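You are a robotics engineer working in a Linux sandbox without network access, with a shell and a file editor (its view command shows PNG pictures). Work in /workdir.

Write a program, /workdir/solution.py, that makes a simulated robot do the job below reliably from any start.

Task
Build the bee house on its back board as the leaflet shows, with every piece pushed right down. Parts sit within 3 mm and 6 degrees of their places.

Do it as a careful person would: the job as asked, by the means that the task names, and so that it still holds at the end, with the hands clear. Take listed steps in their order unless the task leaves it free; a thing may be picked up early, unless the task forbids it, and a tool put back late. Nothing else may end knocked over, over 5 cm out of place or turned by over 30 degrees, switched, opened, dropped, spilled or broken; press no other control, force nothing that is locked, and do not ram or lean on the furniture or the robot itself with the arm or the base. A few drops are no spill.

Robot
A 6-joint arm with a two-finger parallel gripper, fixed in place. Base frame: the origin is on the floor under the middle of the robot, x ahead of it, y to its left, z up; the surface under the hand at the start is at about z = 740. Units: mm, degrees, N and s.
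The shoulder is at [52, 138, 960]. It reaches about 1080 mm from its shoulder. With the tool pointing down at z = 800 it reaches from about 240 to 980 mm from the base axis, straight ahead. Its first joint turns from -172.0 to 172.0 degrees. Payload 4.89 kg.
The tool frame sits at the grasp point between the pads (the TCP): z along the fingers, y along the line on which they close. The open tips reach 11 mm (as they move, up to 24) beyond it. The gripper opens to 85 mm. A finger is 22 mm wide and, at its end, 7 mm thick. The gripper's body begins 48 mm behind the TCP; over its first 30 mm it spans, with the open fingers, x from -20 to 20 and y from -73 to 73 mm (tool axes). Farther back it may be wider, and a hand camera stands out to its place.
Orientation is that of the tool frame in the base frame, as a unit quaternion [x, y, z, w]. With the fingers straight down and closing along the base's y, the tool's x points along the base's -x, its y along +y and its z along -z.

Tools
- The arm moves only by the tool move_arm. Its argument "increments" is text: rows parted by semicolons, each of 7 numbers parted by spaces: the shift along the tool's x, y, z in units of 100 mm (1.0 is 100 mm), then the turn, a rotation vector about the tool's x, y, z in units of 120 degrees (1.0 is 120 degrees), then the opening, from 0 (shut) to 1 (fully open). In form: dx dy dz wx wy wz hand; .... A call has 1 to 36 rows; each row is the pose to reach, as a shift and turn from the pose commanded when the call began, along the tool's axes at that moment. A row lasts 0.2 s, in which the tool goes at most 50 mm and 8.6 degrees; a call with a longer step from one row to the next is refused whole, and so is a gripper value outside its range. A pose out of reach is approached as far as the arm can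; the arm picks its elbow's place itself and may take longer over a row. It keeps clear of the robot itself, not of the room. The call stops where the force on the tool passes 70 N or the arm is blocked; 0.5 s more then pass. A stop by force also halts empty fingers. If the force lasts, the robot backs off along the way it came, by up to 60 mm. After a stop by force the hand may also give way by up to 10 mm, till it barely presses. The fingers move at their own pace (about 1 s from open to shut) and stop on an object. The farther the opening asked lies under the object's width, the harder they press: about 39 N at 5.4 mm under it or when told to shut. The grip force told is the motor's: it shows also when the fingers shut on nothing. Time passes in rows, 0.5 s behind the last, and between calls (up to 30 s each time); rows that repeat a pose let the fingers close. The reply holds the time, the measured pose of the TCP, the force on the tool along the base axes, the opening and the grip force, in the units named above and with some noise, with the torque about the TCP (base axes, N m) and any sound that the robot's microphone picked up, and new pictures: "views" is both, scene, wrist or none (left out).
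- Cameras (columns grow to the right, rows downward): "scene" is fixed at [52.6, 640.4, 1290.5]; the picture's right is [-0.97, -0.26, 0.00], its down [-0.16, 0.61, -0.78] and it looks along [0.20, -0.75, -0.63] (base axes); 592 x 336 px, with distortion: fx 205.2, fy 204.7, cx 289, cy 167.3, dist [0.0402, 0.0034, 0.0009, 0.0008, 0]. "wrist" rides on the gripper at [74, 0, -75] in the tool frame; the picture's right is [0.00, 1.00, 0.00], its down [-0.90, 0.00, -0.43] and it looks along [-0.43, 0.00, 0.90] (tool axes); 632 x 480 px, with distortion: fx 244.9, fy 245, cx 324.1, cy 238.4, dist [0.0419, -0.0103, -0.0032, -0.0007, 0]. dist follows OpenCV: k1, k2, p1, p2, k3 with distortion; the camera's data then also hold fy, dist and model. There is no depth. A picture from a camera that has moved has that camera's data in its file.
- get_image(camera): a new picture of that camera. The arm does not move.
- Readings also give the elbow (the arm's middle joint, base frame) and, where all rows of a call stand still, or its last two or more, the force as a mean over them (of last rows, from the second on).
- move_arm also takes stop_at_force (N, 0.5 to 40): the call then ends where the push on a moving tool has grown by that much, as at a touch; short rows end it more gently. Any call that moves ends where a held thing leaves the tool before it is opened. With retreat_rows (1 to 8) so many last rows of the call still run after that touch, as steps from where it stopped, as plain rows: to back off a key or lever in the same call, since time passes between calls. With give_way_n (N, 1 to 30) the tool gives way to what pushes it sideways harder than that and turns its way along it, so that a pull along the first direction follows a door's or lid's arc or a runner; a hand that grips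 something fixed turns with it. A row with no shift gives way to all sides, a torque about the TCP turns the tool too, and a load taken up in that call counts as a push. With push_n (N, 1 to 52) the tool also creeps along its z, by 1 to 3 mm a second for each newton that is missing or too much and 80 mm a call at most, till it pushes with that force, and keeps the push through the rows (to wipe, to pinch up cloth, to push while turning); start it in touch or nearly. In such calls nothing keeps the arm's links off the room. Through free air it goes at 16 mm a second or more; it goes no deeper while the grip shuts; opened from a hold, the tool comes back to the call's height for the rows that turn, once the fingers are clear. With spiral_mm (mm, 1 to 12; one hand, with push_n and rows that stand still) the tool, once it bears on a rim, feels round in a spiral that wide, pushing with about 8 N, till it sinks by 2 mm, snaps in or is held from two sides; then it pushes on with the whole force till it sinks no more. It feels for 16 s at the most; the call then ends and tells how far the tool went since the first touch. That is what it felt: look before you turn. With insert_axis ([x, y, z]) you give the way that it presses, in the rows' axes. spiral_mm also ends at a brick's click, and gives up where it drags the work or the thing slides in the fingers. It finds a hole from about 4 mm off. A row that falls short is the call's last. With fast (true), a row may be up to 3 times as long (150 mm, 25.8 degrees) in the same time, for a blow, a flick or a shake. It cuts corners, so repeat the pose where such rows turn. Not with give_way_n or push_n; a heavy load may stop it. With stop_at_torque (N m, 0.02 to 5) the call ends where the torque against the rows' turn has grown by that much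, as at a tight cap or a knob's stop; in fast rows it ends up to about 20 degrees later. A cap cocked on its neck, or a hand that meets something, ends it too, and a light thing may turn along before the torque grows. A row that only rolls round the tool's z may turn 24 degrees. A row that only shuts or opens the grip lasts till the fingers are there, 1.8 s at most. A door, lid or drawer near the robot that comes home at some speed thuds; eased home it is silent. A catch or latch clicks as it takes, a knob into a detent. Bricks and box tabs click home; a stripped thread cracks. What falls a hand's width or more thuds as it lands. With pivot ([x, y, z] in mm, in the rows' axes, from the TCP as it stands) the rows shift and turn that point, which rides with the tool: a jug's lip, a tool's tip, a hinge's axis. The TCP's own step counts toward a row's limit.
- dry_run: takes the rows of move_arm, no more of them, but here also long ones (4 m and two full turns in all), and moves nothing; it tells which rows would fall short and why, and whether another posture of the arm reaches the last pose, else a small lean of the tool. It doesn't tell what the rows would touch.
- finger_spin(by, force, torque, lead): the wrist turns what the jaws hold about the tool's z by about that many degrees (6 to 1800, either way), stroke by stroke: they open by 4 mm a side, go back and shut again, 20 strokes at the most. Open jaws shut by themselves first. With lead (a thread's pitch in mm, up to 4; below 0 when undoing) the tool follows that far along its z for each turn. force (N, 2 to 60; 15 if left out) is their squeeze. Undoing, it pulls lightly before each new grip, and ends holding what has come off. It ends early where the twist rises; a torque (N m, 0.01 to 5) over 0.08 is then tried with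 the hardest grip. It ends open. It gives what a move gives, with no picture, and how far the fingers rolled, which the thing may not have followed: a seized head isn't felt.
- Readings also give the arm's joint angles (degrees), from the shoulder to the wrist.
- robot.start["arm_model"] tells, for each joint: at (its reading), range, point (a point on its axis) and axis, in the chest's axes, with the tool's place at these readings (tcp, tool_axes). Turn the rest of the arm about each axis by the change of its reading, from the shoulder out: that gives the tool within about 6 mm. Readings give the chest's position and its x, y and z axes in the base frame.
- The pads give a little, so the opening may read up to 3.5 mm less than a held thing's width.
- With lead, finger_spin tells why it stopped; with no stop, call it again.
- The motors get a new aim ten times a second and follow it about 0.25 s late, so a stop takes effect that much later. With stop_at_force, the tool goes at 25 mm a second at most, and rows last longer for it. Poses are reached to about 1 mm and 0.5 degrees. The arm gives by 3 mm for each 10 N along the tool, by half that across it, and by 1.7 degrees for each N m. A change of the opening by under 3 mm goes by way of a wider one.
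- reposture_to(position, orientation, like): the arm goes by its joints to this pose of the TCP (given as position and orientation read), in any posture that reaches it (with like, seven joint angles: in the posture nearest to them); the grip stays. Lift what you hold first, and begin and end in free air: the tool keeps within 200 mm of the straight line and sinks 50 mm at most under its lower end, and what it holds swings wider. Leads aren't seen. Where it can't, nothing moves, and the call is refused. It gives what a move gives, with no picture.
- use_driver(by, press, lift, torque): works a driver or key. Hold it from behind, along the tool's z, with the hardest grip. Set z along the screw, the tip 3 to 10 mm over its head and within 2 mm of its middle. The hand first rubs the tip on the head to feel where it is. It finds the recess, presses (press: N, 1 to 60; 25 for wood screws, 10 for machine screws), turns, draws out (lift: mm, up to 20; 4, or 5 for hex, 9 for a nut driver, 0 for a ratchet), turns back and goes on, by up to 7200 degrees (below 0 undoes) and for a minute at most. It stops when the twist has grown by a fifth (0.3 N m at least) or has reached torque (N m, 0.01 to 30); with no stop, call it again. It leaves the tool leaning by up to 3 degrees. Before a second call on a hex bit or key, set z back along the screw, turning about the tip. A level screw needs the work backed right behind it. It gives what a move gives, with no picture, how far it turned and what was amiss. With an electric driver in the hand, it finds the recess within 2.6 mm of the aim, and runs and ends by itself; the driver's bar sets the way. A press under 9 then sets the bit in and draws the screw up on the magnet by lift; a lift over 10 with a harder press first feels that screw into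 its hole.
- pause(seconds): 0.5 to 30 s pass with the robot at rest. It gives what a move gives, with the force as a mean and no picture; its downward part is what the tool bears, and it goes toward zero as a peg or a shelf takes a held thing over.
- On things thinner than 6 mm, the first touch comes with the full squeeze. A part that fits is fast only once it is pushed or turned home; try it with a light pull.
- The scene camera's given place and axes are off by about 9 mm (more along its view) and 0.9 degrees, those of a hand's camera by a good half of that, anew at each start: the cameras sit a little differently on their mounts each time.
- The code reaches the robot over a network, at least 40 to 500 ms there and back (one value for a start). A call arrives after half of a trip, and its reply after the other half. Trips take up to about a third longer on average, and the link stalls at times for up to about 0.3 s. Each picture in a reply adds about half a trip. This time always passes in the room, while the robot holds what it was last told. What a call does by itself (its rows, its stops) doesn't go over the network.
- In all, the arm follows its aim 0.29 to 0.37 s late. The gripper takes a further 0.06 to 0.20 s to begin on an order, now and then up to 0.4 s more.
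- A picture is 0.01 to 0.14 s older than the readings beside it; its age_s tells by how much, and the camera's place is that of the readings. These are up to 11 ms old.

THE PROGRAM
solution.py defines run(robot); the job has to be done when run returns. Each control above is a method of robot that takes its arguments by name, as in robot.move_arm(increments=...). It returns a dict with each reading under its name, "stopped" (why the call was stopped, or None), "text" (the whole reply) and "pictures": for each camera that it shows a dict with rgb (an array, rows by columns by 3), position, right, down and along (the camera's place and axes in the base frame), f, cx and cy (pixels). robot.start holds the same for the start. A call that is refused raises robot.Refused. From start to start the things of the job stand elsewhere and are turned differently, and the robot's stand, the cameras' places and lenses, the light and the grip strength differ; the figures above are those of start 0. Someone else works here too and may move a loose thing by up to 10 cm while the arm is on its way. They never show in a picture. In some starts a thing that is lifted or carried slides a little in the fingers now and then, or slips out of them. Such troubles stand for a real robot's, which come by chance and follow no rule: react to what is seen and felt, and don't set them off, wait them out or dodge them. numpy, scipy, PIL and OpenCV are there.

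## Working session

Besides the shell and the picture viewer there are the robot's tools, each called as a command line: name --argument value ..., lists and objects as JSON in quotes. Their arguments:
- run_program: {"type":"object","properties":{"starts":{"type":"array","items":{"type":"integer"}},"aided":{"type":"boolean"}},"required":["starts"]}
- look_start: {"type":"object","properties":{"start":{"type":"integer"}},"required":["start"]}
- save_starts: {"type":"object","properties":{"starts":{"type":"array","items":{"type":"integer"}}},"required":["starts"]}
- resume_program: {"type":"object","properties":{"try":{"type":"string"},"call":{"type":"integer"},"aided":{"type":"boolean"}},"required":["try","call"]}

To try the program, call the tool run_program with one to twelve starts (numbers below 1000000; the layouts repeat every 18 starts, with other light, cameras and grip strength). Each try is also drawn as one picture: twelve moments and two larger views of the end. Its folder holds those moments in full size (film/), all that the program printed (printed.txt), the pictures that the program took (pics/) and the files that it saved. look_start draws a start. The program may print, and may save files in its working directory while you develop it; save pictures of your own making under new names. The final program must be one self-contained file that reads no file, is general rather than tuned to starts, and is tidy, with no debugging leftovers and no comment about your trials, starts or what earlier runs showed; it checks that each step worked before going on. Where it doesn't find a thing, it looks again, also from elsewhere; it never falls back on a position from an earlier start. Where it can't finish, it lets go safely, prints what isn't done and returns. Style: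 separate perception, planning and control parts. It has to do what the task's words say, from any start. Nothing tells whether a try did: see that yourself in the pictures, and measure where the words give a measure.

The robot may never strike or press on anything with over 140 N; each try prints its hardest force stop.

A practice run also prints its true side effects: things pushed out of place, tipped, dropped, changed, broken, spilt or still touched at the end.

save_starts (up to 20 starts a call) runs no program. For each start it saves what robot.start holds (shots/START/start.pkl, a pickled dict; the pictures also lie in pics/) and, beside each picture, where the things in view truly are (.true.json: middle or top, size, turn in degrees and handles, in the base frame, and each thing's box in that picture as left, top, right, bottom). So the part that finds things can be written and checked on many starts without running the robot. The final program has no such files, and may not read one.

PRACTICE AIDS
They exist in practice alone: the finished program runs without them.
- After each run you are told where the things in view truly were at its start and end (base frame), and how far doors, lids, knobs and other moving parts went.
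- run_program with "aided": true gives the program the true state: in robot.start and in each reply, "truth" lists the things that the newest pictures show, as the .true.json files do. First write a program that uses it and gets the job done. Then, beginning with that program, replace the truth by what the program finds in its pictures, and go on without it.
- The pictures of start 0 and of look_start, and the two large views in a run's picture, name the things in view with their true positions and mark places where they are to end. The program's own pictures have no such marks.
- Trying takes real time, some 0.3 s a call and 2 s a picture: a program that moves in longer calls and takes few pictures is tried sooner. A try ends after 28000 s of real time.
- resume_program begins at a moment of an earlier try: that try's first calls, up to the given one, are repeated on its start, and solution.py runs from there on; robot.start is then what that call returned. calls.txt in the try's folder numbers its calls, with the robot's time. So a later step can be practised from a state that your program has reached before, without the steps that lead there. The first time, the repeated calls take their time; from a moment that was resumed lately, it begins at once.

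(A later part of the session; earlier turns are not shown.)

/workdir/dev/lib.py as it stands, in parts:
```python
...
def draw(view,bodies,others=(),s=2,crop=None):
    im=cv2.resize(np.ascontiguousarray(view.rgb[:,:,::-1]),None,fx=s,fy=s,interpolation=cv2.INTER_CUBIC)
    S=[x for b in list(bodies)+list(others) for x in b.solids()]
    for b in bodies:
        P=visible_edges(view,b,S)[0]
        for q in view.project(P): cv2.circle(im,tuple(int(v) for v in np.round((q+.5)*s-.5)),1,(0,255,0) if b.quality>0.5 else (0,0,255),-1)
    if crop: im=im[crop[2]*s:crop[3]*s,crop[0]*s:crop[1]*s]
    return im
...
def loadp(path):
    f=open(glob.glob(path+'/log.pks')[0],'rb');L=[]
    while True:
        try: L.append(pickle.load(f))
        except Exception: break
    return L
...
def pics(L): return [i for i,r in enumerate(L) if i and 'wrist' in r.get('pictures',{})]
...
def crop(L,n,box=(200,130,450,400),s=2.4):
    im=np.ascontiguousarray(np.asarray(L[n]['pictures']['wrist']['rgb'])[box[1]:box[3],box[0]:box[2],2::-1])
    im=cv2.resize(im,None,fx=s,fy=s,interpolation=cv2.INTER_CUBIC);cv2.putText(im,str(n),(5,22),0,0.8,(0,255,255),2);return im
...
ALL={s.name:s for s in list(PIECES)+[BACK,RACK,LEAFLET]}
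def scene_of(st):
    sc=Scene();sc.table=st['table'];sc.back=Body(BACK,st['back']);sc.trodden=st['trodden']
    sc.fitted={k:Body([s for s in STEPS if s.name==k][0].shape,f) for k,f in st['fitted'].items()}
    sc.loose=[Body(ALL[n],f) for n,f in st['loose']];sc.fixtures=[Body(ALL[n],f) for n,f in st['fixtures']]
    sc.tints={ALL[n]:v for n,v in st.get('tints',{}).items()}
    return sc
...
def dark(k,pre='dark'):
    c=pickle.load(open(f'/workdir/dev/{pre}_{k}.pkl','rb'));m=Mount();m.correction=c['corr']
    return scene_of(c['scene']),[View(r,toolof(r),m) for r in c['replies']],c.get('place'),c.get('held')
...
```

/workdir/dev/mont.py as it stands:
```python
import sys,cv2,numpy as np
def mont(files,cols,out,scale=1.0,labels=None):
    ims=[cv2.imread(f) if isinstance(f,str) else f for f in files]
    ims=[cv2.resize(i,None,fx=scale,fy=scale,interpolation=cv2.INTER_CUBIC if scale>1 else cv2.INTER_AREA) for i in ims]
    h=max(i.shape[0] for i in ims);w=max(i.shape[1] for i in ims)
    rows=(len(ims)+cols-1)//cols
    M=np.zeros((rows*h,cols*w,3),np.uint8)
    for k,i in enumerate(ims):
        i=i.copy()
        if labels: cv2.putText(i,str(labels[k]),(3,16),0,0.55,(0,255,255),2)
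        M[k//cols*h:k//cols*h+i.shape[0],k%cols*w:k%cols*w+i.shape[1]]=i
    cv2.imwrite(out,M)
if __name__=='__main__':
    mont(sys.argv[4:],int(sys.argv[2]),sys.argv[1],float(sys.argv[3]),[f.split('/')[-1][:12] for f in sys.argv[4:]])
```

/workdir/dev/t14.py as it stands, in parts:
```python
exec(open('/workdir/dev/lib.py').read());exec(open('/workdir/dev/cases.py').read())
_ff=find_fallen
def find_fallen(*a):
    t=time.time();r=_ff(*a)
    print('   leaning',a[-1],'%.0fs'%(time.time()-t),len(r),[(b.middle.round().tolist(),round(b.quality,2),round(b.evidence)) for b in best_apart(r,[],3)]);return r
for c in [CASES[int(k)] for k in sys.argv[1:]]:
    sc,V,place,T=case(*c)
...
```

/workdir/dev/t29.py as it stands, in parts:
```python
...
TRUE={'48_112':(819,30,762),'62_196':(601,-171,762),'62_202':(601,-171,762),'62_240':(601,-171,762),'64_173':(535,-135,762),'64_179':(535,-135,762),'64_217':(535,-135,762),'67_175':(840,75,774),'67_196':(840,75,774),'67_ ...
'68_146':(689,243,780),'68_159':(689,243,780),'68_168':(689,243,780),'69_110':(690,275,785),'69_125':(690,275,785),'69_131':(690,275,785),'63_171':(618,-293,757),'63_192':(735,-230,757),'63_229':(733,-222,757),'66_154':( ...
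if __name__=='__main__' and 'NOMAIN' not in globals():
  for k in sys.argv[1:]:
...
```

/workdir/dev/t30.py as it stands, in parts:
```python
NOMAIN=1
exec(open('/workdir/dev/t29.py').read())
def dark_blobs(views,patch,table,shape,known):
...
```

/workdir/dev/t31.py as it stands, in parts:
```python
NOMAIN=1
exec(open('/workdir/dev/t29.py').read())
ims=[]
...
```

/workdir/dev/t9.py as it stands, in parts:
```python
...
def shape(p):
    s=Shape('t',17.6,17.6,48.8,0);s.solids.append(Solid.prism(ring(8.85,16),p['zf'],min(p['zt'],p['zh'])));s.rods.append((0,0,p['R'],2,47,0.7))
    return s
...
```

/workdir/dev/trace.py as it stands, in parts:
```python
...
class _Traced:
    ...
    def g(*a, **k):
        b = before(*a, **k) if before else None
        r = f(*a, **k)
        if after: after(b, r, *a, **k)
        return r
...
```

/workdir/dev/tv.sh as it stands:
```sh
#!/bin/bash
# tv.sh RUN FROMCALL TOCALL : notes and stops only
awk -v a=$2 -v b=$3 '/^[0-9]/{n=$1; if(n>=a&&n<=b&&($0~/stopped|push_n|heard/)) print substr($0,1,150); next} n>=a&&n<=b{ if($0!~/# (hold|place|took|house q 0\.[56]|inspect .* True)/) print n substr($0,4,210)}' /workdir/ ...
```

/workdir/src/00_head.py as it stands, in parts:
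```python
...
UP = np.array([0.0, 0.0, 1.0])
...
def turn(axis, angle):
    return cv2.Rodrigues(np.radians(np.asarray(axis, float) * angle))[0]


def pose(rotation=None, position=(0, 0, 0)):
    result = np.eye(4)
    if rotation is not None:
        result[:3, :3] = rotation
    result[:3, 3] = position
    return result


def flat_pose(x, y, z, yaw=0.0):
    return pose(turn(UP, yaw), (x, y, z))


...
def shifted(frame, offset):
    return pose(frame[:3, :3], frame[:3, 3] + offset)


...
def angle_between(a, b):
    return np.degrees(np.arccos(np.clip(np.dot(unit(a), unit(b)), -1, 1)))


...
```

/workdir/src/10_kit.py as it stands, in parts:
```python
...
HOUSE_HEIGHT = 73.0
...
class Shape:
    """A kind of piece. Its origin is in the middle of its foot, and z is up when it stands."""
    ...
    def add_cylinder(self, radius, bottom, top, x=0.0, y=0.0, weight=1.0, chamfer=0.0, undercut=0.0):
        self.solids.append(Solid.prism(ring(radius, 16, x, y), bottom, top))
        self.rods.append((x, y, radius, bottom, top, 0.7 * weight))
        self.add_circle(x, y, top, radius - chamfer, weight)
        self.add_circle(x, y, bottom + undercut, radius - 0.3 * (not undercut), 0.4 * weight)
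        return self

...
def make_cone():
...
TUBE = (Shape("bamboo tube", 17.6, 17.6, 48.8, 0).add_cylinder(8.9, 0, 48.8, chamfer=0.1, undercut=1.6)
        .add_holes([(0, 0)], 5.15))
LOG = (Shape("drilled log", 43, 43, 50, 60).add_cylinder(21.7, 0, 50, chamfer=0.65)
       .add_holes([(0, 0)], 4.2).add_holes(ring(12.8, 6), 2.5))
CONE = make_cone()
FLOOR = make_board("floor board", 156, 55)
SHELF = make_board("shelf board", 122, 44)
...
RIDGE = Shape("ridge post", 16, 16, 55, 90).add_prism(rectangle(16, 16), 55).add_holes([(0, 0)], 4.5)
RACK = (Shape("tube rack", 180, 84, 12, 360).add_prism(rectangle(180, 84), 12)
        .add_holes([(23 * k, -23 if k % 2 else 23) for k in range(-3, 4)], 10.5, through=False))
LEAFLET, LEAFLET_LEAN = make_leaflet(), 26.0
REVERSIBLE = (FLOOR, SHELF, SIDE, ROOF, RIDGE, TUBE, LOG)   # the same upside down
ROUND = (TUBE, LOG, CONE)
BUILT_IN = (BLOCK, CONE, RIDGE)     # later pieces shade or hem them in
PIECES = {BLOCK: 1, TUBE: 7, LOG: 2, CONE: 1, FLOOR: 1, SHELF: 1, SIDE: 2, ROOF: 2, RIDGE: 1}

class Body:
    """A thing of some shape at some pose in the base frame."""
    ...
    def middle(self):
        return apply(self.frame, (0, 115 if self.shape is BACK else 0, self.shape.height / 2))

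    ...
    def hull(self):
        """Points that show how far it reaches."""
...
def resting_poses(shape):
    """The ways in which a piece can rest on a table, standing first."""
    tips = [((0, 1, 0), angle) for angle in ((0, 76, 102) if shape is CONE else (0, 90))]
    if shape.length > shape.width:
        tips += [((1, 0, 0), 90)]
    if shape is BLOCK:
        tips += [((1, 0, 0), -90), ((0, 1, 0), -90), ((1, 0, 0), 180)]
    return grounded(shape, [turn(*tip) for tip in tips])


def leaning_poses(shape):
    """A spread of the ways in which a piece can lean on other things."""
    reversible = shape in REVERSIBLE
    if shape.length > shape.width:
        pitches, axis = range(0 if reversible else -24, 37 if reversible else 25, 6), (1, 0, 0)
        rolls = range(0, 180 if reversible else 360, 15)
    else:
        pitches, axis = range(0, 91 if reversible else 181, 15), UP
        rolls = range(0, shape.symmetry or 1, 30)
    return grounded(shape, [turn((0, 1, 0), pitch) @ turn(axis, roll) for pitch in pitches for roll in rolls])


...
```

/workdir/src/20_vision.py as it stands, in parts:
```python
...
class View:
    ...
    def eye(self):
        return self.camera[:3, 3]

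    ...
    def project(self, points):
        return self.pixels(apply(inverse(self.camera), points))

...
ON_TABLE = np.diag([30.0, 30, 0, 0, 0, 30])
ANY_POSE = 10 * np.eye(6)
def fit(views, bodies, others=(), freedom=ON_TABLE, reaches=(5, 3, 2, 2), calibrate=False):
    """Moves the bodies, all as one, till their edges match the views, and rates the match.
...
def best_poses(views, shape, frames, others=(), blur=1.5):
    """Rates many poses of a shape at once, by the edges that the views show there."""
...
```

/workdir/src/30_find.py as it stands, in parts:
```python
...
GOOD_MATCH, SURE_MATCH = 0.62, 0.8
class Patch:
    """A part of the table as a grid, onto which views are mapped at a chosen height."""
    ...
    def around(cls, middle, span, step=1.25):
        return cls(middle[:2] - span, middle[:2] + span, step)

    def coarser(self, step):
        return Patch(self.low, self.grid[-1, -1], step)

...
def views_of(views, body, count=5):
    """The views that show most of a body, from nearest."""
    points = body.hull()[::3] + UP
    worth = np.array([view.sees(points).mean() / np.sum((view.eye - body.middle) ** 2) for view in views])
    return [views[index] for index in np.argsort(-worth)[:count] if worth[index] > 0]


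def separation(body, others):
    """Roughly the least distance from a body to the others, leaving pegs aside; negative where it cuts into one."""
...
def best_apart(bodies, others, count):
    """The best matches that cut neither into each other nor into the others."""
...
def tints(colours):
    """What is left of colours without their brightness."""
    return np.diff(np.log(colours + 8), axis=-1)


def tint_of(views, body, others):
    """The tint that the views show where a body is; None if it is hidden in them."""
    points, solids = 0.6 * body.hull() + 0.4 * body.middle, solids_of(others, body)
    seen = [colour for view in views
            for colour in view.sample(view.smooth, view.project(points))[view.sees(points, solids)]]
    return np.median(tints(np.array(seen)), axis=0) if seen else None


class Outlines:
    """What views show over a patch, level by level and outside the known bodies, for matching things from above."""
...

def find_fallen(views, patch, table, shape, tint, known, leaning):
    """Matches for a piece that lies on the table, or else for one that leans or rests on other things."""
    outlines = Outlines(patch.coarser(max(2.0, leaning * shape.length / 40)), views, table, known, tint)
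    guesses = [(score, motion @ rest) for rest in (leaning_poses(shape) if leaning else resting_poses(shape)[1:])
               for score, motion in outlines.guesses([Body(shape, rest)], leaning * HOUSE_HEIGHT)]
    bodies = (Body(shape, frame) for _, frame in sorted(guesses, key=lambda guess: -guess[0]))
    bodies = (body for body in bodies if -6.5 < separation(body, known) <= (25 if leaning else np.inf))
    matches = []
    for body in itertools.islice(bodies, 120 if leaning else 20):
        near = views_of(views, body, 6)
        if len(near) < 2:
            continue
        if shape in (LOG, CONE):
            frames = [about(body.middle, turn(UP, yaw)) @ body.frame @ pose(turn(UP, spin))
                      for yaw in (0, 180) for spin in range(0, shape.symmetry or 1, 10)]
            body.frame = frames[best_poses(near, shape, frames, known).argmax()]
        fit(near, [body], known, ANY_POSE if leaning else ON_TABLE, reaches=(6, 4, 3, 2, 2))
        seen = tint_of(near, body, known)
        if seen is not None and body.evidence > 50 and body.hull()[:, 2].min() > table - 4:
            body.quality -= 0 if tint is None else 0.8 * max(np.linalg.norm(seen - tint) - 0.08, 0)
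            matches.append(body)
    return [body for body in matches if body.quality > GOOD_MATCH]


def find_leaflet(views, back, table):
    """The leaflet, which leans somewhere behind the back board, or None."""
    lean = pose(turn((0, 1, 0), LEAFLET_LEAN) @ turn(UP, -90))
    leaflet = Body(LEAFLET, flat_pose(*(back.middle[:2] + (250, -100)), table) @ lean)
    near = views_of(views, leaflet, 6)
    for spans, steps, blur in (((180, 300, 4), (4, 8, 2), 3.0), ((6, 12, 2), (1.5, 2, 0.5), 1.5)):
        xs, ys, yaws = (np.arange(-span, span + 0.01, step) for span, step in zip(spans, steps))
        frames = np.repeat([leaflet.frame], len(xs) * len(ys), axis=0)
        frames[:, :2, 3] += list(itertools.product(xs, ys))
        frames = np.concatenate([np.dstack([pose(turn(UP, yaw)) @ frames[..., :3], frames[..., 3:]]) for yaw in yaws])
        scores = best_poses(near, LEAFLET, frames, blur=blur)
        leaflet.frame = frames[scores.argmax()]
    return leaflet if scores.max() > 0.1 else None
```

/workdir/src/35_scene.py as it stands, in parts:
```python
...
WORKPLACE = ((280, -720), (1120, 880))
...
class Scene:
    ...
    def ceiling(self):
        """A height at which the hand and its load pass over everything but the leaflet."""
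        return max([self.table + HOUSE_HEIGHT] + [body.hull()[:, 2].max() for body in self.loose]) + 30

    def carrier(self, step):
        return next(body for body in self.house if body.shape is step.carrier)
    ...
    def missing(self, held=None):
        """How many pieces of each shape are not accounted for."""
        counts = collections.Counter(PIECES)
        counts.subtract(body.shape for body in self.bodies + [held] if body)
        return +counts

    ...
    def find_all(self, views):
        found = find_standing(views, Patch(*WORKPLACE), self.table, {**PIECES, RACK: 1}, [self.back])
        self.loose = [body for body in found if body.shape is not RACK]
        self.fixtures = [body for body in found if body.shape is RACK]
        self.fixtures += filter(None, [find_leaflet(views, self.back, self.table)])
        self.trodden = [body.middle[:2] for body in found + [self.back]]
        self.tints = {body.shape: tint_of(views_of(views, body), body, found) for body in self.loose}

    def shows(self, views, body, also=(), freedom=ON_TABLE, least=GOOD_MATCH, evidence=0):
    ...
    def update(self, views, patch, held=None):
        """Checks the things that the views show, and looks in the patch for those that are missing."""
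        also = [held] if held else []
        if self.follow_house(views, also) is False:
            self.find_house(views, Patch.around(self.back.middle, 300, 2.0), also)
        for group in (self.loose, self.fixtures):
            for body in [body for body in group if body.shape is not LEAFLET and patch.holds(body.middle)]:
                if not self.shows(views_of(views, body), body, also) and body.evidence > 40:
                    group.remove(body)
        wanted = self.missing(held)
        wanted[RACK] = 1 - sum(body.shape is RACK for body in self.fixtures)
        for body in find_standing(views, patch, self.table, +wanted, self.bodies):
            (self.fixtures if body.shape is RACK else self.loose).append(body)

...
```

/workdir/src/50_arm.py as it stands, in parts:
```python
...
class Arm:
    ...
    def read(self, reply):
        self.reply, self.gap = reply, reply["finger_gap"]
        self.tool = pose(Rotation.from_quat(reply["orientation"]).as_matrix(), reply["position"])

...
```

View /workdir/dev/a.png

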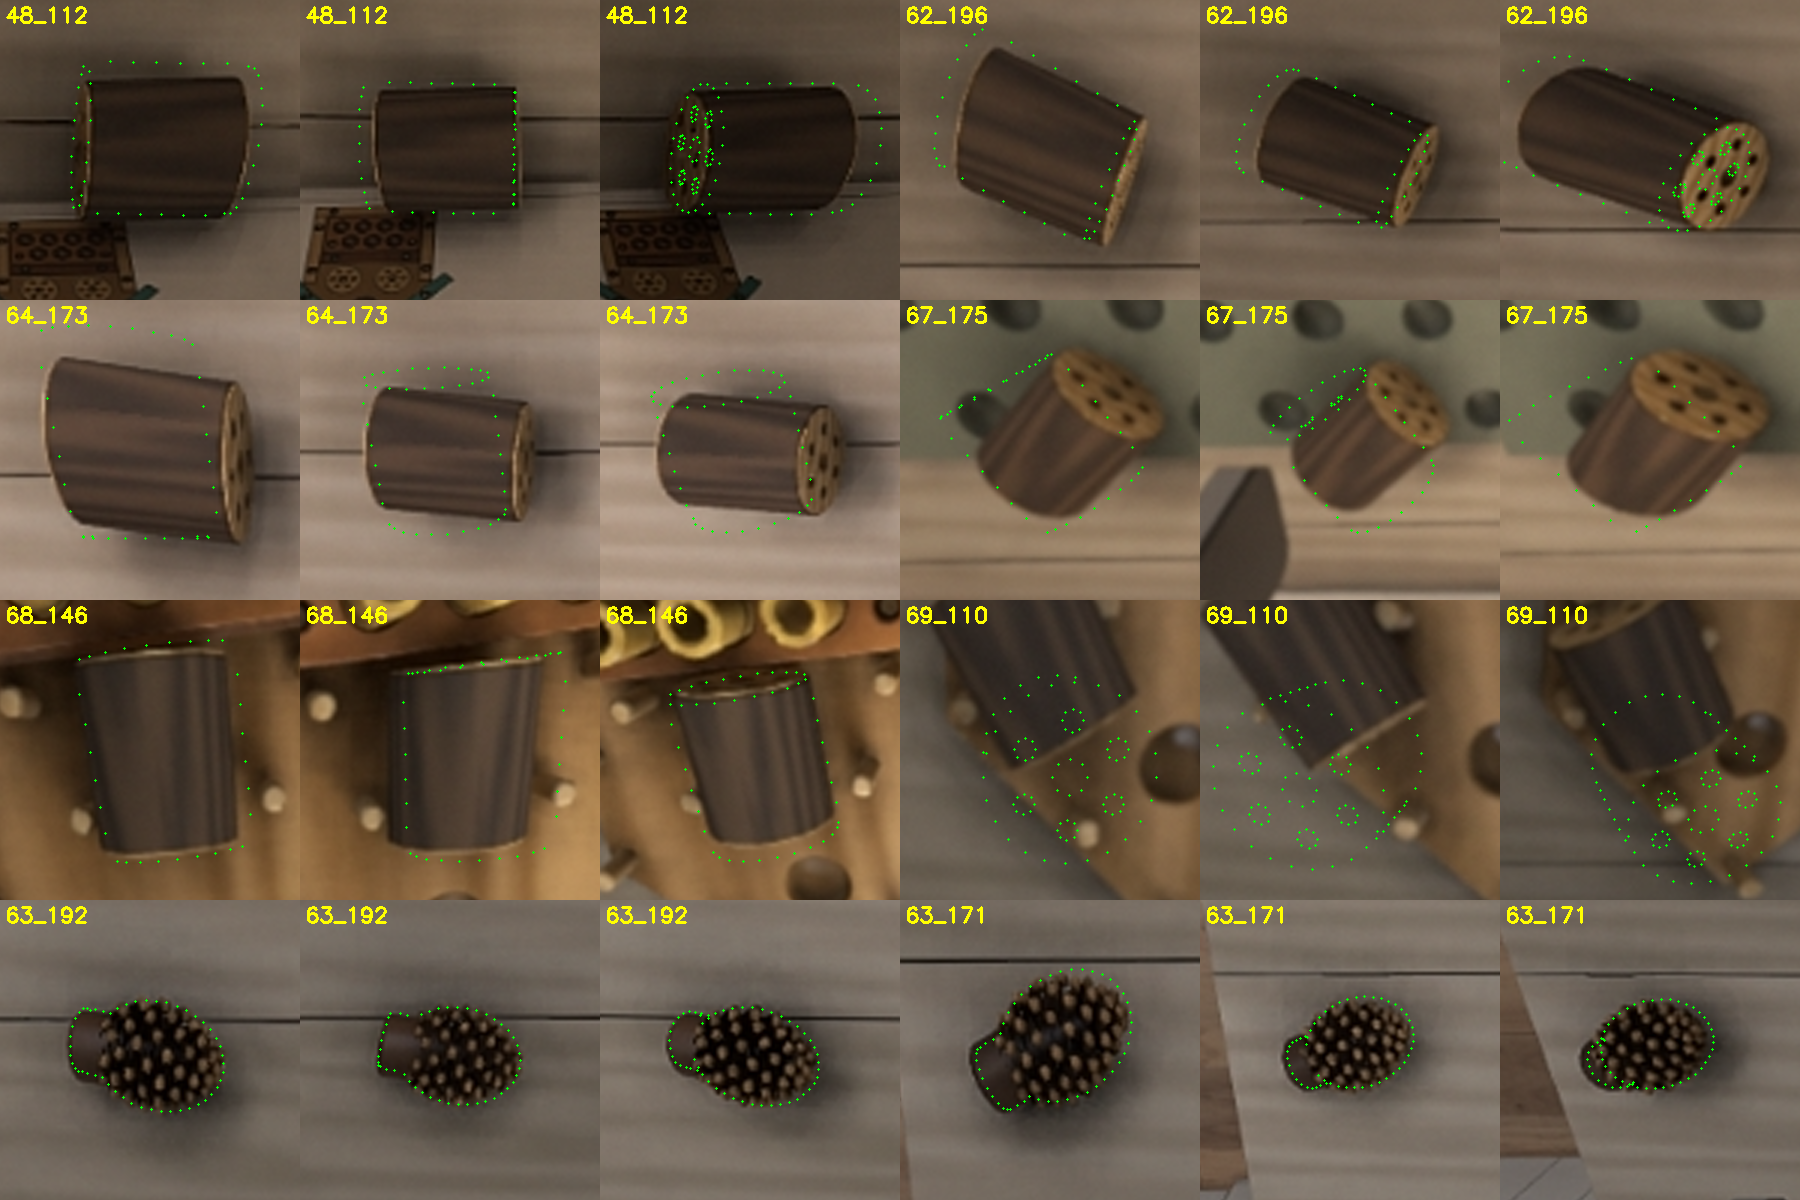

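```bash
cd /workdir && dev/tv.sh 013_start63 165 252 | cut -c1-200; echo; dev/tv.sh 011_start47 1 21 | cut -c1-200;  dev/tv.sh 011_start47 118 160 | cut -c1-200; python3 - <<'EOF'
exec(open('/workdir/dev/lib.py').read())
L=loadp('runs/013_start63')
ims=[crop(L,n,(220,150,430,400),1.8) for n in pics(L) if 177<n<193 or 198<n<215 or 235<n<249]
mont(ims,5,'dev/a.png')
EOF
```

```text
168# INJECTED DROP at row 5
171# SETBACK the pine cone slipped out [ 662.83 -161.65  858.68]
177# searched [ 662.83 -161.65  858.68] missing {} new [('pine cone', array([ 616.13, -294.11,  757.25]), 76, (0.81))] house [738.98 256.26 749.18]
177# ===== pine cone
177# plan pine cone [ 616.13 -294.11  757.25] hold [-11.28  -0.    37.46] lean 26.00 gap 59 to [ 675.   -225.    740.18] [ 0.   45.    0.21] 2.59
182# set down [ 675.   -225.    740.18]
184 t=644.3 n=27 {'stop_at_force': 4} p=[684.5, -225.5, 777.1] F=[0.3, 0.6, 2.1] gap=35.9 g=32.9 stopped in row 24: the force on the tool changed by a
185# ===== pine cone
185# plan pine cone [ 674.17 -225.11  765.68] hold [ 0.    0.   42.72] lean 0.00 gap 59 to [790.92 245.72 750.18] [ 0.   45.    0.01] 0.09
189# INJECTED DROP at row 6
192# SETBACK the pine cone slipped out [ 681.78 -196.5   858.68]
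198# searched [ 681.78 -196.5   858.68] missing {} new [('pine cone', array([ 733.47, -226.48,  765.68]), 0, (0.74))] house [738.78 256.09 749.18]
198# ===== pine cone
198# plan pine cone [ 733.47 -226.48  765.68] hold [ 0.    0.   42.72] lean 0.00 gap 59 to [790.7  245.43 750.18] [ 0.   45.    0.01] 0.02
203# SETBACK the fingers missed the pine cone [ 733.09 -227.07  765.68]
210# searched [ 733.09 -227.07  765.68] missing {} new [] house [739.02 256.21 749.18]
210# ===== pine cone
210# plan pine cone [ 733.91 -227.42  765.68] hold [ 0.    0.   42.72] lean 0.00 gap 59 to [790.92 245.47 750.18] [ 0.   45.    0.01] 0.02
215# SETBACK the fingers missed the pine cone [ 731.58 -227.13  765.68]
222# searched [ 731.58 -227.13  765.68] missing {} new [] house [738.73 256.12 749.18]
222# ===== pine cone
222# plan pine cone [ 731.5  -226.97  765.68] hold [ 0.    0.   42.72] lean 0.00 gap 59 to [790.63 245.39 750.18] [ 0.   45.    0.01] 0.01
226# INJECTED DROP at row 5
227 t=745.4 n=13 {} p=[729.2, -225.0, 805.1] F=[-0.8, 0.2, 0.4] gap=0.0 g=26.8 stopped in row 4: the held thing left the tool; the commande 
229# SETBACK the pine cone slipped out [ 728.46 -226.22  759.57]
235# searched [ 728.46 -226.22  759.57] missing {} new [('pine cone', array([ 732.96, -224.21,  758.15]), 102, (0.82))] house [738.74 256.11 749.18]
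235# ===== pine cone
235# plan pine cone [ 732.96 -224.21  758.15] hold [-10.41   0.    38.41] lean 57.00 gap 59 to [ 700.   -150.    740.18] [ 0.   45.    0.18] 3.01
240# set down [ 700.   -150.    740.18]
242 t=793.7 n=26 {'stop_at_force': 4} p=[688.8, -151.0, 780.2] F=[0.3, 0.1, 1.1] gap=36.1 g=31.9 stopped in row 23: the force on the tool changed by a
243# ===== pine cone
243# plan pine cone [ 700.75 -151.32  765.68] hold [ 0.    0.   42.72] lean 0.00 gap 59 to [790.66 245.51 750.18] [ 0.   45.    0.01] 0.09
251 t=820.5 n=5 {'stop_at_force': 9.0} p=[789.1, 244.1, 798.7] F=[-1.2, 0.4, 0.5] gap=36.1 g=32.3 stopped in row 5: the force on the tool changed by a

121 t=443.9 n=8 {'stop_at_force': 9.0} p=[668.0, 211.4, 806.9] F=[0.0, -0.3, -0.3] gap=40.4 g=41.6 stopped in row 8: the force on the tool changed by 
121# lowered 0.79 [-0.42  0.12  0.79]
122# after True [0.16 0.   0.15] 0.99
122# ===== pine cone
154# searched None missing {} new [('pine cone', array([383.28, -25.37, 766.13]), 0, (0.85))] house [658.78 240.87 749.63]
154# ===== pine cone
154# plan pine cone [383.28 -25.37 766.13] hold [ 0.    0.   42.72] lean 0.00 gap 59 to [711.55 245.89 750.63] [ 0. 45.  0.] 0.10
```

View /workdir/dev/a.png

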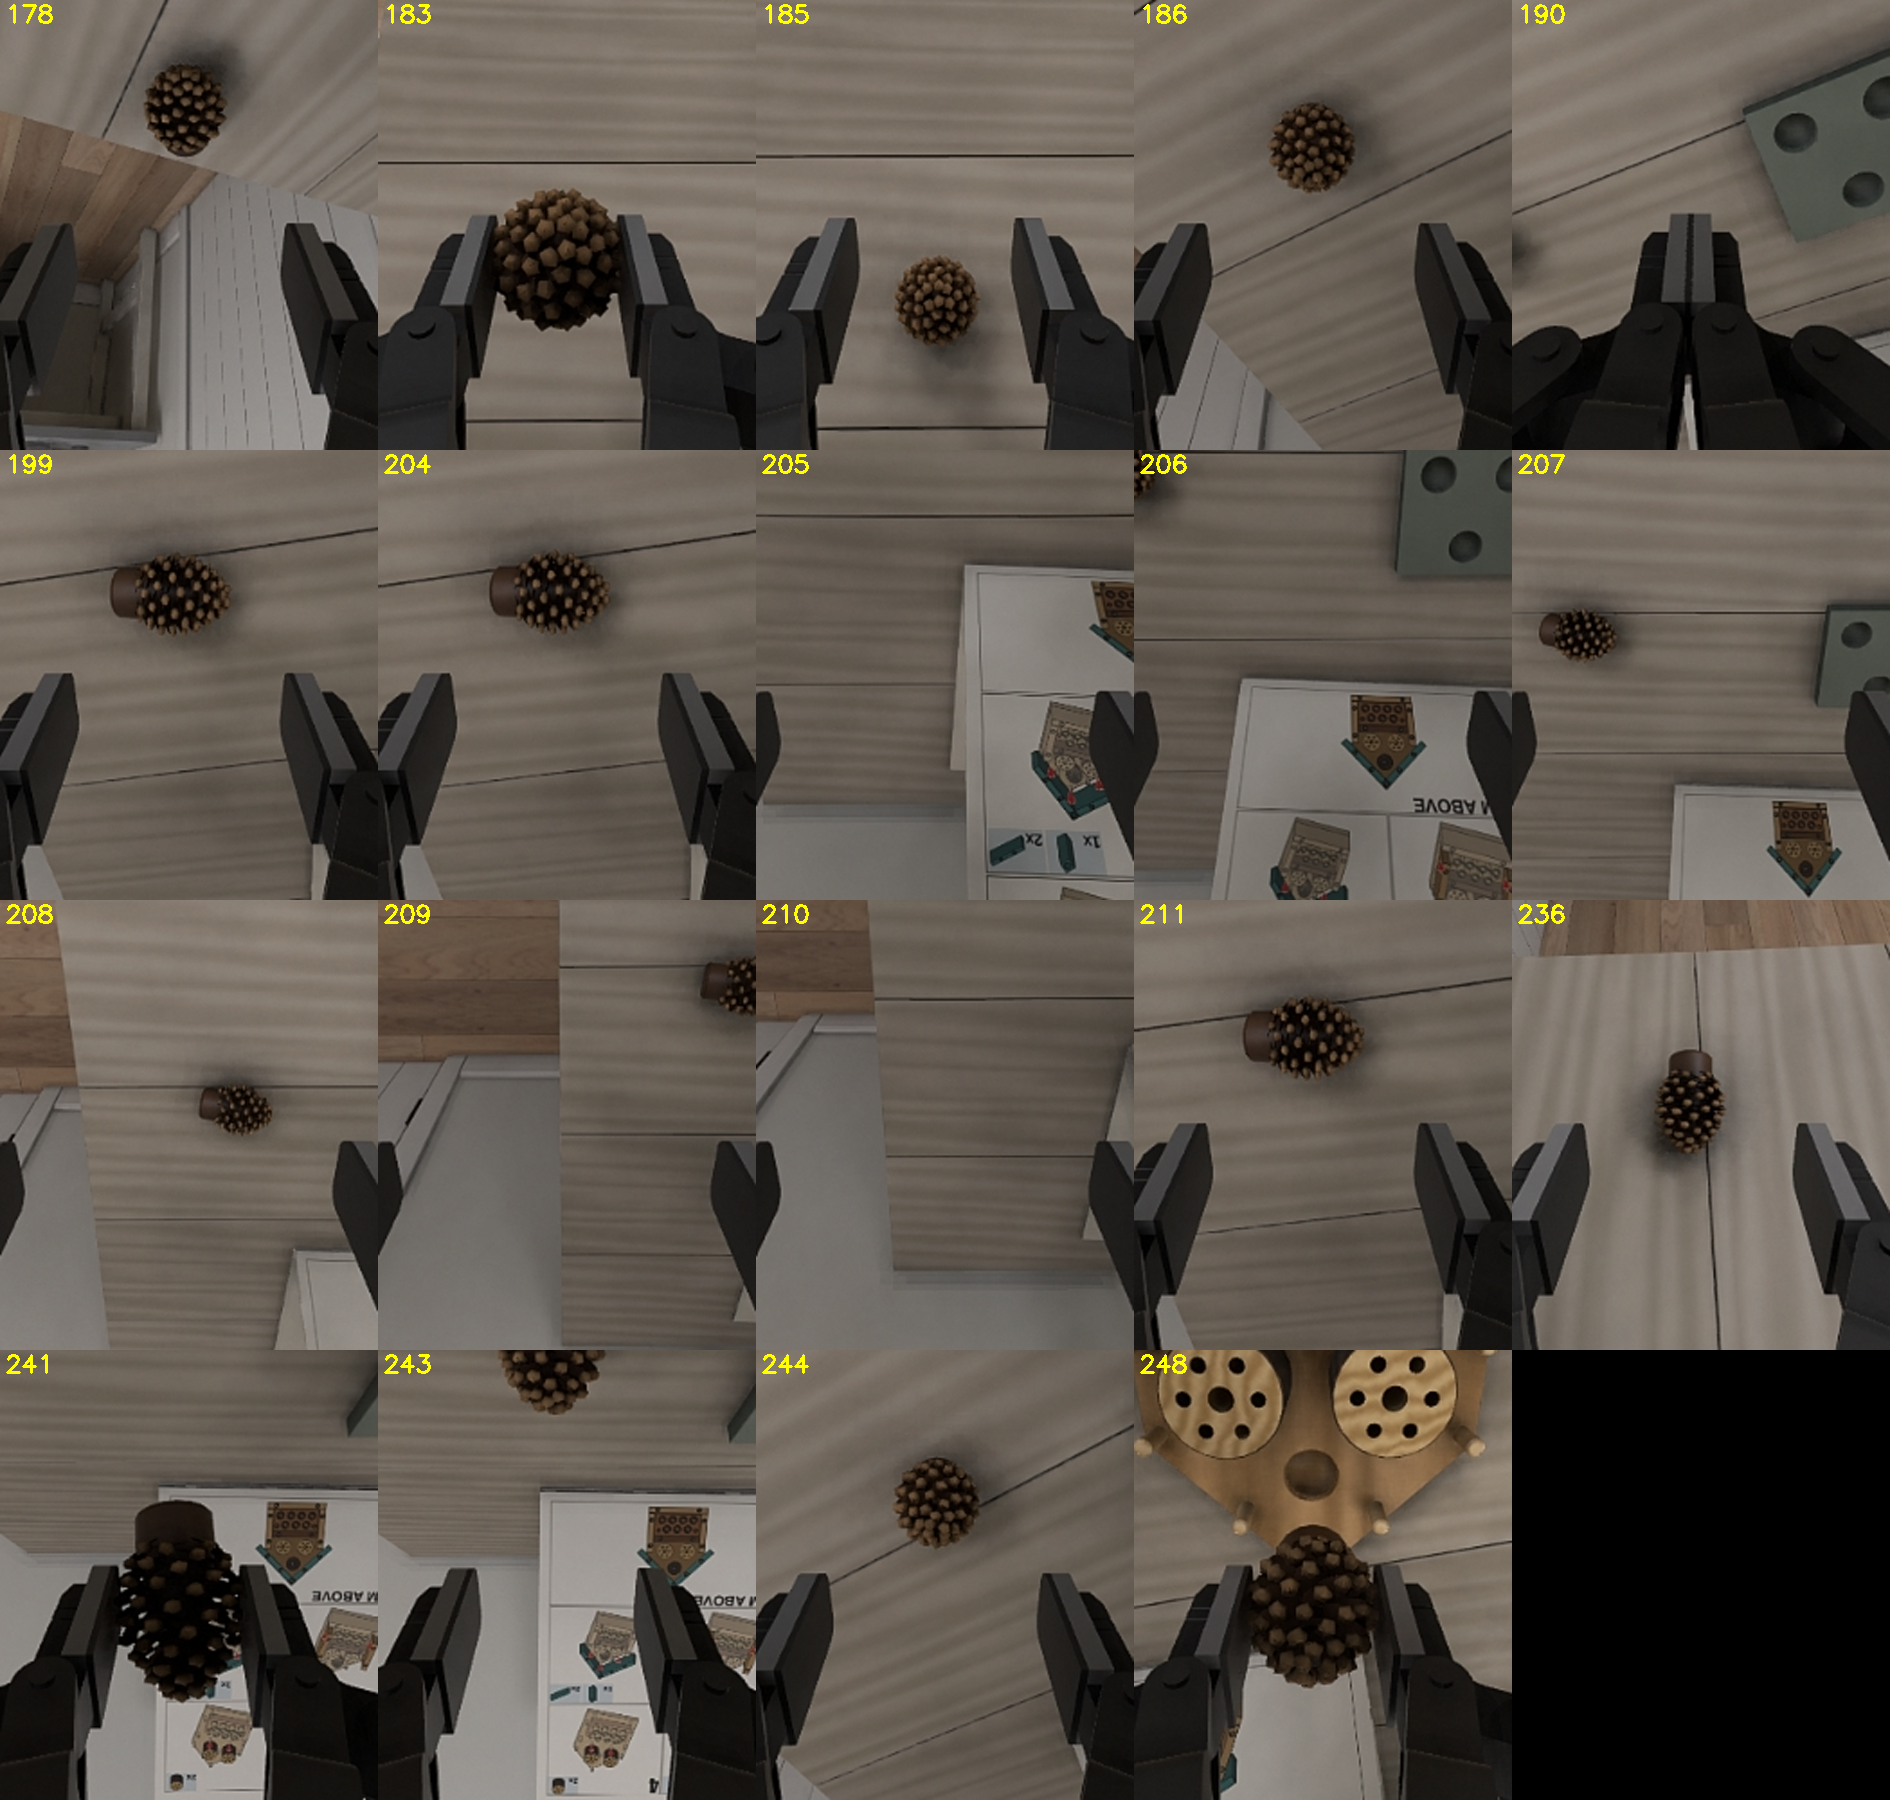

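```bash
cd /workdir && python3 - <<'EOF'
p='src/10_kit.py';s=open(p).read()
s=s.replace('''CONE = make_cone()
''','''BARE_LOG = Shape("log without its holes", 43, 43, 50, 0).add_cylinder(21.7, 0, 50, chamfer=0.3)
CONE = make_cone()
''')
s=s.replace('''ROUND = (TUBE, LOG, CONE)
''','''ROUND = (TUBE, LOG, CONE)
CHUNKY = (LOG, CONE)                # from above they look much the same however they lie
''')
s=s.replace('''    tips = [((0, 1, 0), angle) for angle in ((0, 76, 102) if shape is CONE else (0, 90))]
''','''    tips = [((0, 1, 0), 0), ((0, 1, 0), 90)]
''')
s=s.replace('''        rolls = range(0, shape.symmetry or 1, 30)
''','''        rolls = (0, 30, 60) if shape is RIDGE else (0,)
''')
open(p,'w').write(s)
p='src/30_find.py';s=open(p).read()
a=s.index('def find_fallen');b=s.index('def find_leaflet')
s=s[:a]+'''def fit_piece(views, piece, others, freedom, reaches=(6, 4, 3, 2, 2)):
    """Fits a piece to the views; a log may have rolled by any angle."""
    if piece.shape is LOG:
        bare = Body(BARE_LOG, piece.frame)
        fit(views, [bare], others, freedom, reaches)
        frames = [bare.frame @ pose(turn(UP, spin)) for spin in range(0, LOG.symmetry, 5)]
        piece.frame, reaches = frames[best_poses(views, LOG, frames, others).argmax()], (3, 2)
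    fit(views, [piece], others, freedom, reaches)


def best_lie(views, piece, rests, table, known, leaning):
    """The pose, near a piece's own, in which one of its rests matches the views best."""
    frames = []
    for rest in rests:
        height = piece.middle[2] - Body(piece.shape, rest).middle[2]
        levels = [z for z in height + np.arange(-15, 6, 5) if z > table - 3] if leaning else [table]
        shifts = np.reshape([(x, y, z) for x in range(-12, 13, 4) for y in range(-12, 13, 4) for z in levels], (-1, 3))
        for yaw in range(0, 360 if abs(rest[2, 2]) < 0.99 else 1, 20 if leaning else 10):
            frames += [shifted(flat_pose(*piece.middle[:2], 0, yaw) @ rest, shift) for shift in shifts]
    return frames[best_poses(views, BARE_LOG if piece.shape is LOG else piece.shape, frames, known, 2.5).argmax()]


def find_fallen(views, patch, table, shape, tint, known, leaning):
    """Matches for a piece that rests on the table, or else for one that leans or rests on other things."""
    outlines = Outlines(patch.coarser(max(2.0, leaning * shape.length / 40)), views, table, known, tint)
    rests = leaning_poses(shape) if leaning else resting_poses(shape)
    guesses = [(score, motion @ rest) for rest in (resting_poses(shape) if shape in CHUNKY else rests)
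               for score, motion in outlines.guesses([Body(shape, rest)], leaning * HOUSE_HEIGHT)]
    supports = [body for body in known if body.shape is not LEAFLET]
    tried, matches = [], []
    for _, frame in sorted(guesses, key=lambda guess: -guess[0]):
        body = Body(shape, frame)
        if len(tried) >= (14 if shape in CHUNKY else 120 if leaning else 20):
            break
        if shape in CHUNKY and any(np.linalg.norm(body.middle - middle) < 14 for middle in tried):
            continue
        near = views_of(views, body, 6)
        if len(near) < 2 or separation(body, known) < (-14 if shape in CHUNKY else -6.5):
            continue
        if leaning and separation(body, known) > 25:
            continue
        tried.append(body.middle)
        if shape in CHUNKY:
            body.frame = best_lie(near[:4], body, rests, table, known, leaning)
        fit_piece(near, body, known, ANY_POSE if leaning else ON_TABLE)
        seen, height = tint_of(near, body, known), body.hull()[:, 2].min() - table
        if seen is not None and body.evidence > 50 and (abs(height) < 4 or height > 0 and separation(body, supports) < 12):
            body.quality -= 0 if tint is None else 0.8 * max(np.linalg.norm(seen - tint) - 0.08, 0)
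            matches.append(body)
    return [body for body in matches if body.quality > GOOD_MATCH]


'''+s[b:]
open(p,'w').write(s)
p='src/35_scene.py';s=open(p).read()
s=s.replace("for body in self.loose}\n","for body in self.loose\n                      if body.shape is not LOG}\n")
s=s.replace('''        wanted[RACK] = 1 - sum(body.shape is RACK for body in self.fixtures)
''','''        wanted[RACK] = 1 - sum(body.shape is RACK for body in self.fixtures)
        wanted[CONE] = 0        # lying, it might pass for standing
''')
open(p,'w').write(s)
s=open('dev/lib.py').read()
s=s.replace("for n,v in st.get('tints',{}).items()}","for n,v in st.get('tints',{}).items() if ALL[n] is not LOG}")
open('dev/lib.py','w').write(s)
s=open('dev/t29.py').read()
s=s.replace("(690,275,785)","(682,245,785)").replace("if __name__","""_ff=find_fallen
def find_fallen(*a):
    t=time.time();g=GOOD_MATCH;globals()['GOOD_MATCH']=0.4;r=_ff(*a);globals()['GOOD_MATCH']=g
    print('   leaning',a[-1],'%.0fs'%(time.time()-t),len(r),[(b.middle.round().tolist(),round(angle_between(b.frame[:3,2],UP)),float(round(b.quality,2)),round(b.evidence)) for b in best_apart(r,[],3)]);return [b for b in r if b.quality>g]
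if __name__""")
open('dev/t29.py','w').write(s)
EOF
python3 dev/t29.py 48_112 62_196 64_173 67_175 68_146 69_110 > /tmp/a.txt & python3 dev/t29.py 63_171 63_192 63_229 66_154 66_132 57_114 > /tmp/b.txt; wait; cat /tmp/a.txt /tmp/b.txt
```

```text
   leaning False 12s 5 [([819.0, 30.0, 762.0], 90, 0.88, 346), ([649.0, -251.0, 762.0], 90, 0.48, 71), ([650.0, -137.0, 762.0], 90, 0.45, 98)]
48_112 13s missing {} [('drilled log', [819.0, 30.0, 762.0], 90, np.float64(0.88), 346)] (819, 30, 762)
   leaning False 10s 6 [([601.0, -171.0, 762.0], 90, 0.93, 268), ([481.0, -186.0, 762.0], 90, 0.55, 55), ([481.0, 79.0, 762.0], 90, 0.48, 64)]
62_196 12s missing {} [('drilled log', [601.0, -171.0, 762.0], 90, np.float64(0.93), 268)] (601, -171, 762)
   leaning False 11s 8 [([536.0, -134.0, 762.0], 90, 0.97, 499), ([381.0, 231.0, 762.0], 90, 0.49, 57), ([381.0, 186.0, 762.0], 90, 0.47, 72)]
64_173 12s missing {} [('drilled log', [536.0, -134.0, 762.0], 90, np.float64(0.97), 499)] (535, -135, 762)
   leaning False 11s 1 [([740.0, 237.0, 762.0], 90, 0.43, 89)]
   leaning True 63s 1 [([554.0, 463.0, 785.0], 61, 0.51, 56)]
67_175 75s missing {'drilled log': 1} [] (840, 75, 774)
   leaning False 10s 0 []
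   leaning True 72s 4 [([689.0, 245.0, 780.0], 91, 0.82, 275), ([771.0, 460.0, 798.0], 86, 0.49, 102), ([832.0, 461.0, 804.0], 88, 0.44, 75)]
68_146 84s missing {} [('drilled log', [689.0, 245.0, 780.0], 91, np.float64(0.82), 275)] (689, 243, 780)
   leaning False 14s 3 [([466.0, 185.0, 762.0], 90, 0.53, 86), ([517.0, 448.0, 762.0], 90, 0.41, 96)]
   leaning True 80s 2 [([842.0, 294.0, 767.0], 84, 0.83, 69), ([559.0, 442.0, 823.0], 65, 0.51, 73)]
69_110 96s missing {'drilled log': 1} [] (682, 245, 785)
   leaning False 11s 3 [([616.0, -294.0, 758.0], 90, 0.68, 241)]
   leaning True 20s 0 []
63_171 32s missing {} [('pine cone', [616.0, -294.0, 758.0], 90, np.float64(0.68), 241)] (618, -293, 757)
   leaning False 10s 3 [([736.0, -232.0, 758.0], 90, 0.87, 302), ([905.0, -61.0, 758.0], 90, 0.46, 123)]
63_192 11s missing {} [('pine cone', [736.0, -232.0, 758.0], 90, np.float64(0.87), 302)] (735, -230, 757)
   leaning False 11s 4 [([733.0, -224.0, 758.0], 90, 0.82, 305), ([909.0, -55.0, 758.0], 90, 0.5, 88)]
63_229 11s missing {} [('pine cone', [733.0, -224.0, 758.0], 90, np.float64(0.82), 305)] (733, -222, 757)
   leaning False 12s 10 [([724.0, 293.0, 757.0], 90, 0.69, 113), ([723.0, 350.0, 757.0], 90, 0.44, 95), ([695.0, 232.0, 757.0], 90, 0.44, 209)]
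   leaning True 119s 1 [([683.0, 267.0, 812.0], 21, 0.44, 232)]
66_154 133s missing {'pine cone': 1} [] (441, 195, 757)
   leaning False 14s 1 [([725.0, 32.0, 765.0], 0, 0.4, 571)]
   leaning True 74s 6 [([725.0, 32.0, 778.0], 0, 0.99, 597), ([598.0, 252.0, 818.0], 85, 0.64, 85), ([638.0, 298.0, 826.0], 74, 0.52, 86)]
66_132 89s missing {} [('drilled log', [725.0, 32.0, 778.0], 0, np.float64(0.99), 597)] (730, 25, 777)
57_114 2s missing {} [('drilled log', [357.0, 135.0, 765.0], 0, np.float64(0.99), 582)] (360, 135, 765)
```

```bash
cd /workdir && cat > dev/t31.py <<'EOF'
NOMAIN=1
exec(open('/workdir/dev/t29.py').read())
ims=[]
for k in sys.argv[1:]:
    sc,V,place,held=dark(k)
    patch=Patch(*WORKPLACE) if place is None else Patch.around(place,230)
    shape=LOG if LOG in sc.missing(held and Body(LOG,np.eye(4))) else CONE
    sc.update(V,patch)
    o=Outlines(patch.coarser(2.0),V,sc.table,sc.bodies,sc.tints.get(shape))
    G=sorted([(score,Body(shape,m@rest)) for rest in resting_poses(shape) for score,m in o.guesses([Body(shape,rest)],73)],key=lambda g:-g[0])
    print(k,[(i,int(s),b.middle.round().tolist(),round(separation(b,sc.bodies))) if separation(b,sc.bodies)<99 else i for i,(s,b) in enumerate(G) if np.linalg.norm(b.middle-TRUE[k])<35 or i<3])
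    b=Body(shape,flat_pose(*TRUE[k])@pose(None,(0,0,-25)));near=views_of(V,b,6)
    t=time.time();b.frame=best_lie(near[:4],b,leaning_poses(shape),sc.table,sc.bodies,True);print(time.time()-t,b.middle,b.frame[:3,2])
    fit_piece(near,b,sc.bodies,ANY_POSE);print(b.middle,b.frame[:3,2],b.quality,b.evidence,separation(b,sc.bodies))
    for v in near:
        x,y=v.project(np.array(TRUE[k],float)).astype(int);x=min(max(x,50),582);y=min(max(y,50),430)
        im=draw(v,[b],sc.bodies,s=3,crop=(x-50,x+50,y-50,y+50));cv2.putText(im,k,(5,22),0,0.7,(0,255,255),2);ims.append(im)
mont(ims,6,'dev/a.png')
EOF
python3 dev/t31.py 67_175 67_196 69_110 69_125 63_171
```

```text
67_175 [(0, 1522, [702.0, 325.0, 820.0], -14), (1, 1497, [656.0, 487.0, 832.0], 15), (2, 1496, [722.0, 277.0, 840.0], 2)]
4.739306926727295 [832.  83. 774.] [ 0.77 -0.64  0.  ]
[832.3   84.18 773.69] [ 0.68 -0.73 -0.01] 0.9660772284373873 554.2 0.005091687683602686
67_196 [(0, 2383, [800.0, 323.0, 785.0], -18), (1, 1525, [658.0, 23.0, 832.0], 31), (2, 1503, [552.0, 455.0, 792.0], 0)]
3.398747205734253 [832.  83. 774.] [ 0.77 -0.64  0.  ]
[832.45  84.11 773.46] [ 0.68 -0.73 -0.01] 0.9629495752756192 553.3 -0.209948658838357
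69_110 [(0, 1591, [663.0, 269.0, 792.0], 4), (1, 1527, [663.0, 473.0, 812.0], 1), (2, 1501, [667.0, 261.0, 792.0], 3)]
5.003145456314087 [670. 257. 775.] [0.94 0.34 0.  ]
[667.08 258.07 784.4 ] [0.94 0.35 0.01] 0.3352148008780182 318.9 2.613199669898904
69_125 [(0, 2349, [648.0, 349.0, 786.0], -18), (1, 1669, [568.0, 305.0, 826.0], -13), (2, 1573, [578.0, 309.0, 807.0], -15)]
6.657813549041748 [670. 257. 785.] [-0.25  0.43  0.87]
[668.58 256.34 786.13] [-0.21  0.52  0.83] 0.15360590573537763 704.4 -5.3589092410325065
63_171 [0, 1, (2, 2287, [875.0, -62.0, 806.0], 30), 5, 24, 26]
3.024658441543579 [ 614.  -293.   757.5] [-0.48  0.84  0.26]
[ 615.88 -293.56  758.48] [-0.39  0.89  0.23] 0.8210116731517509 257.0 inf
```

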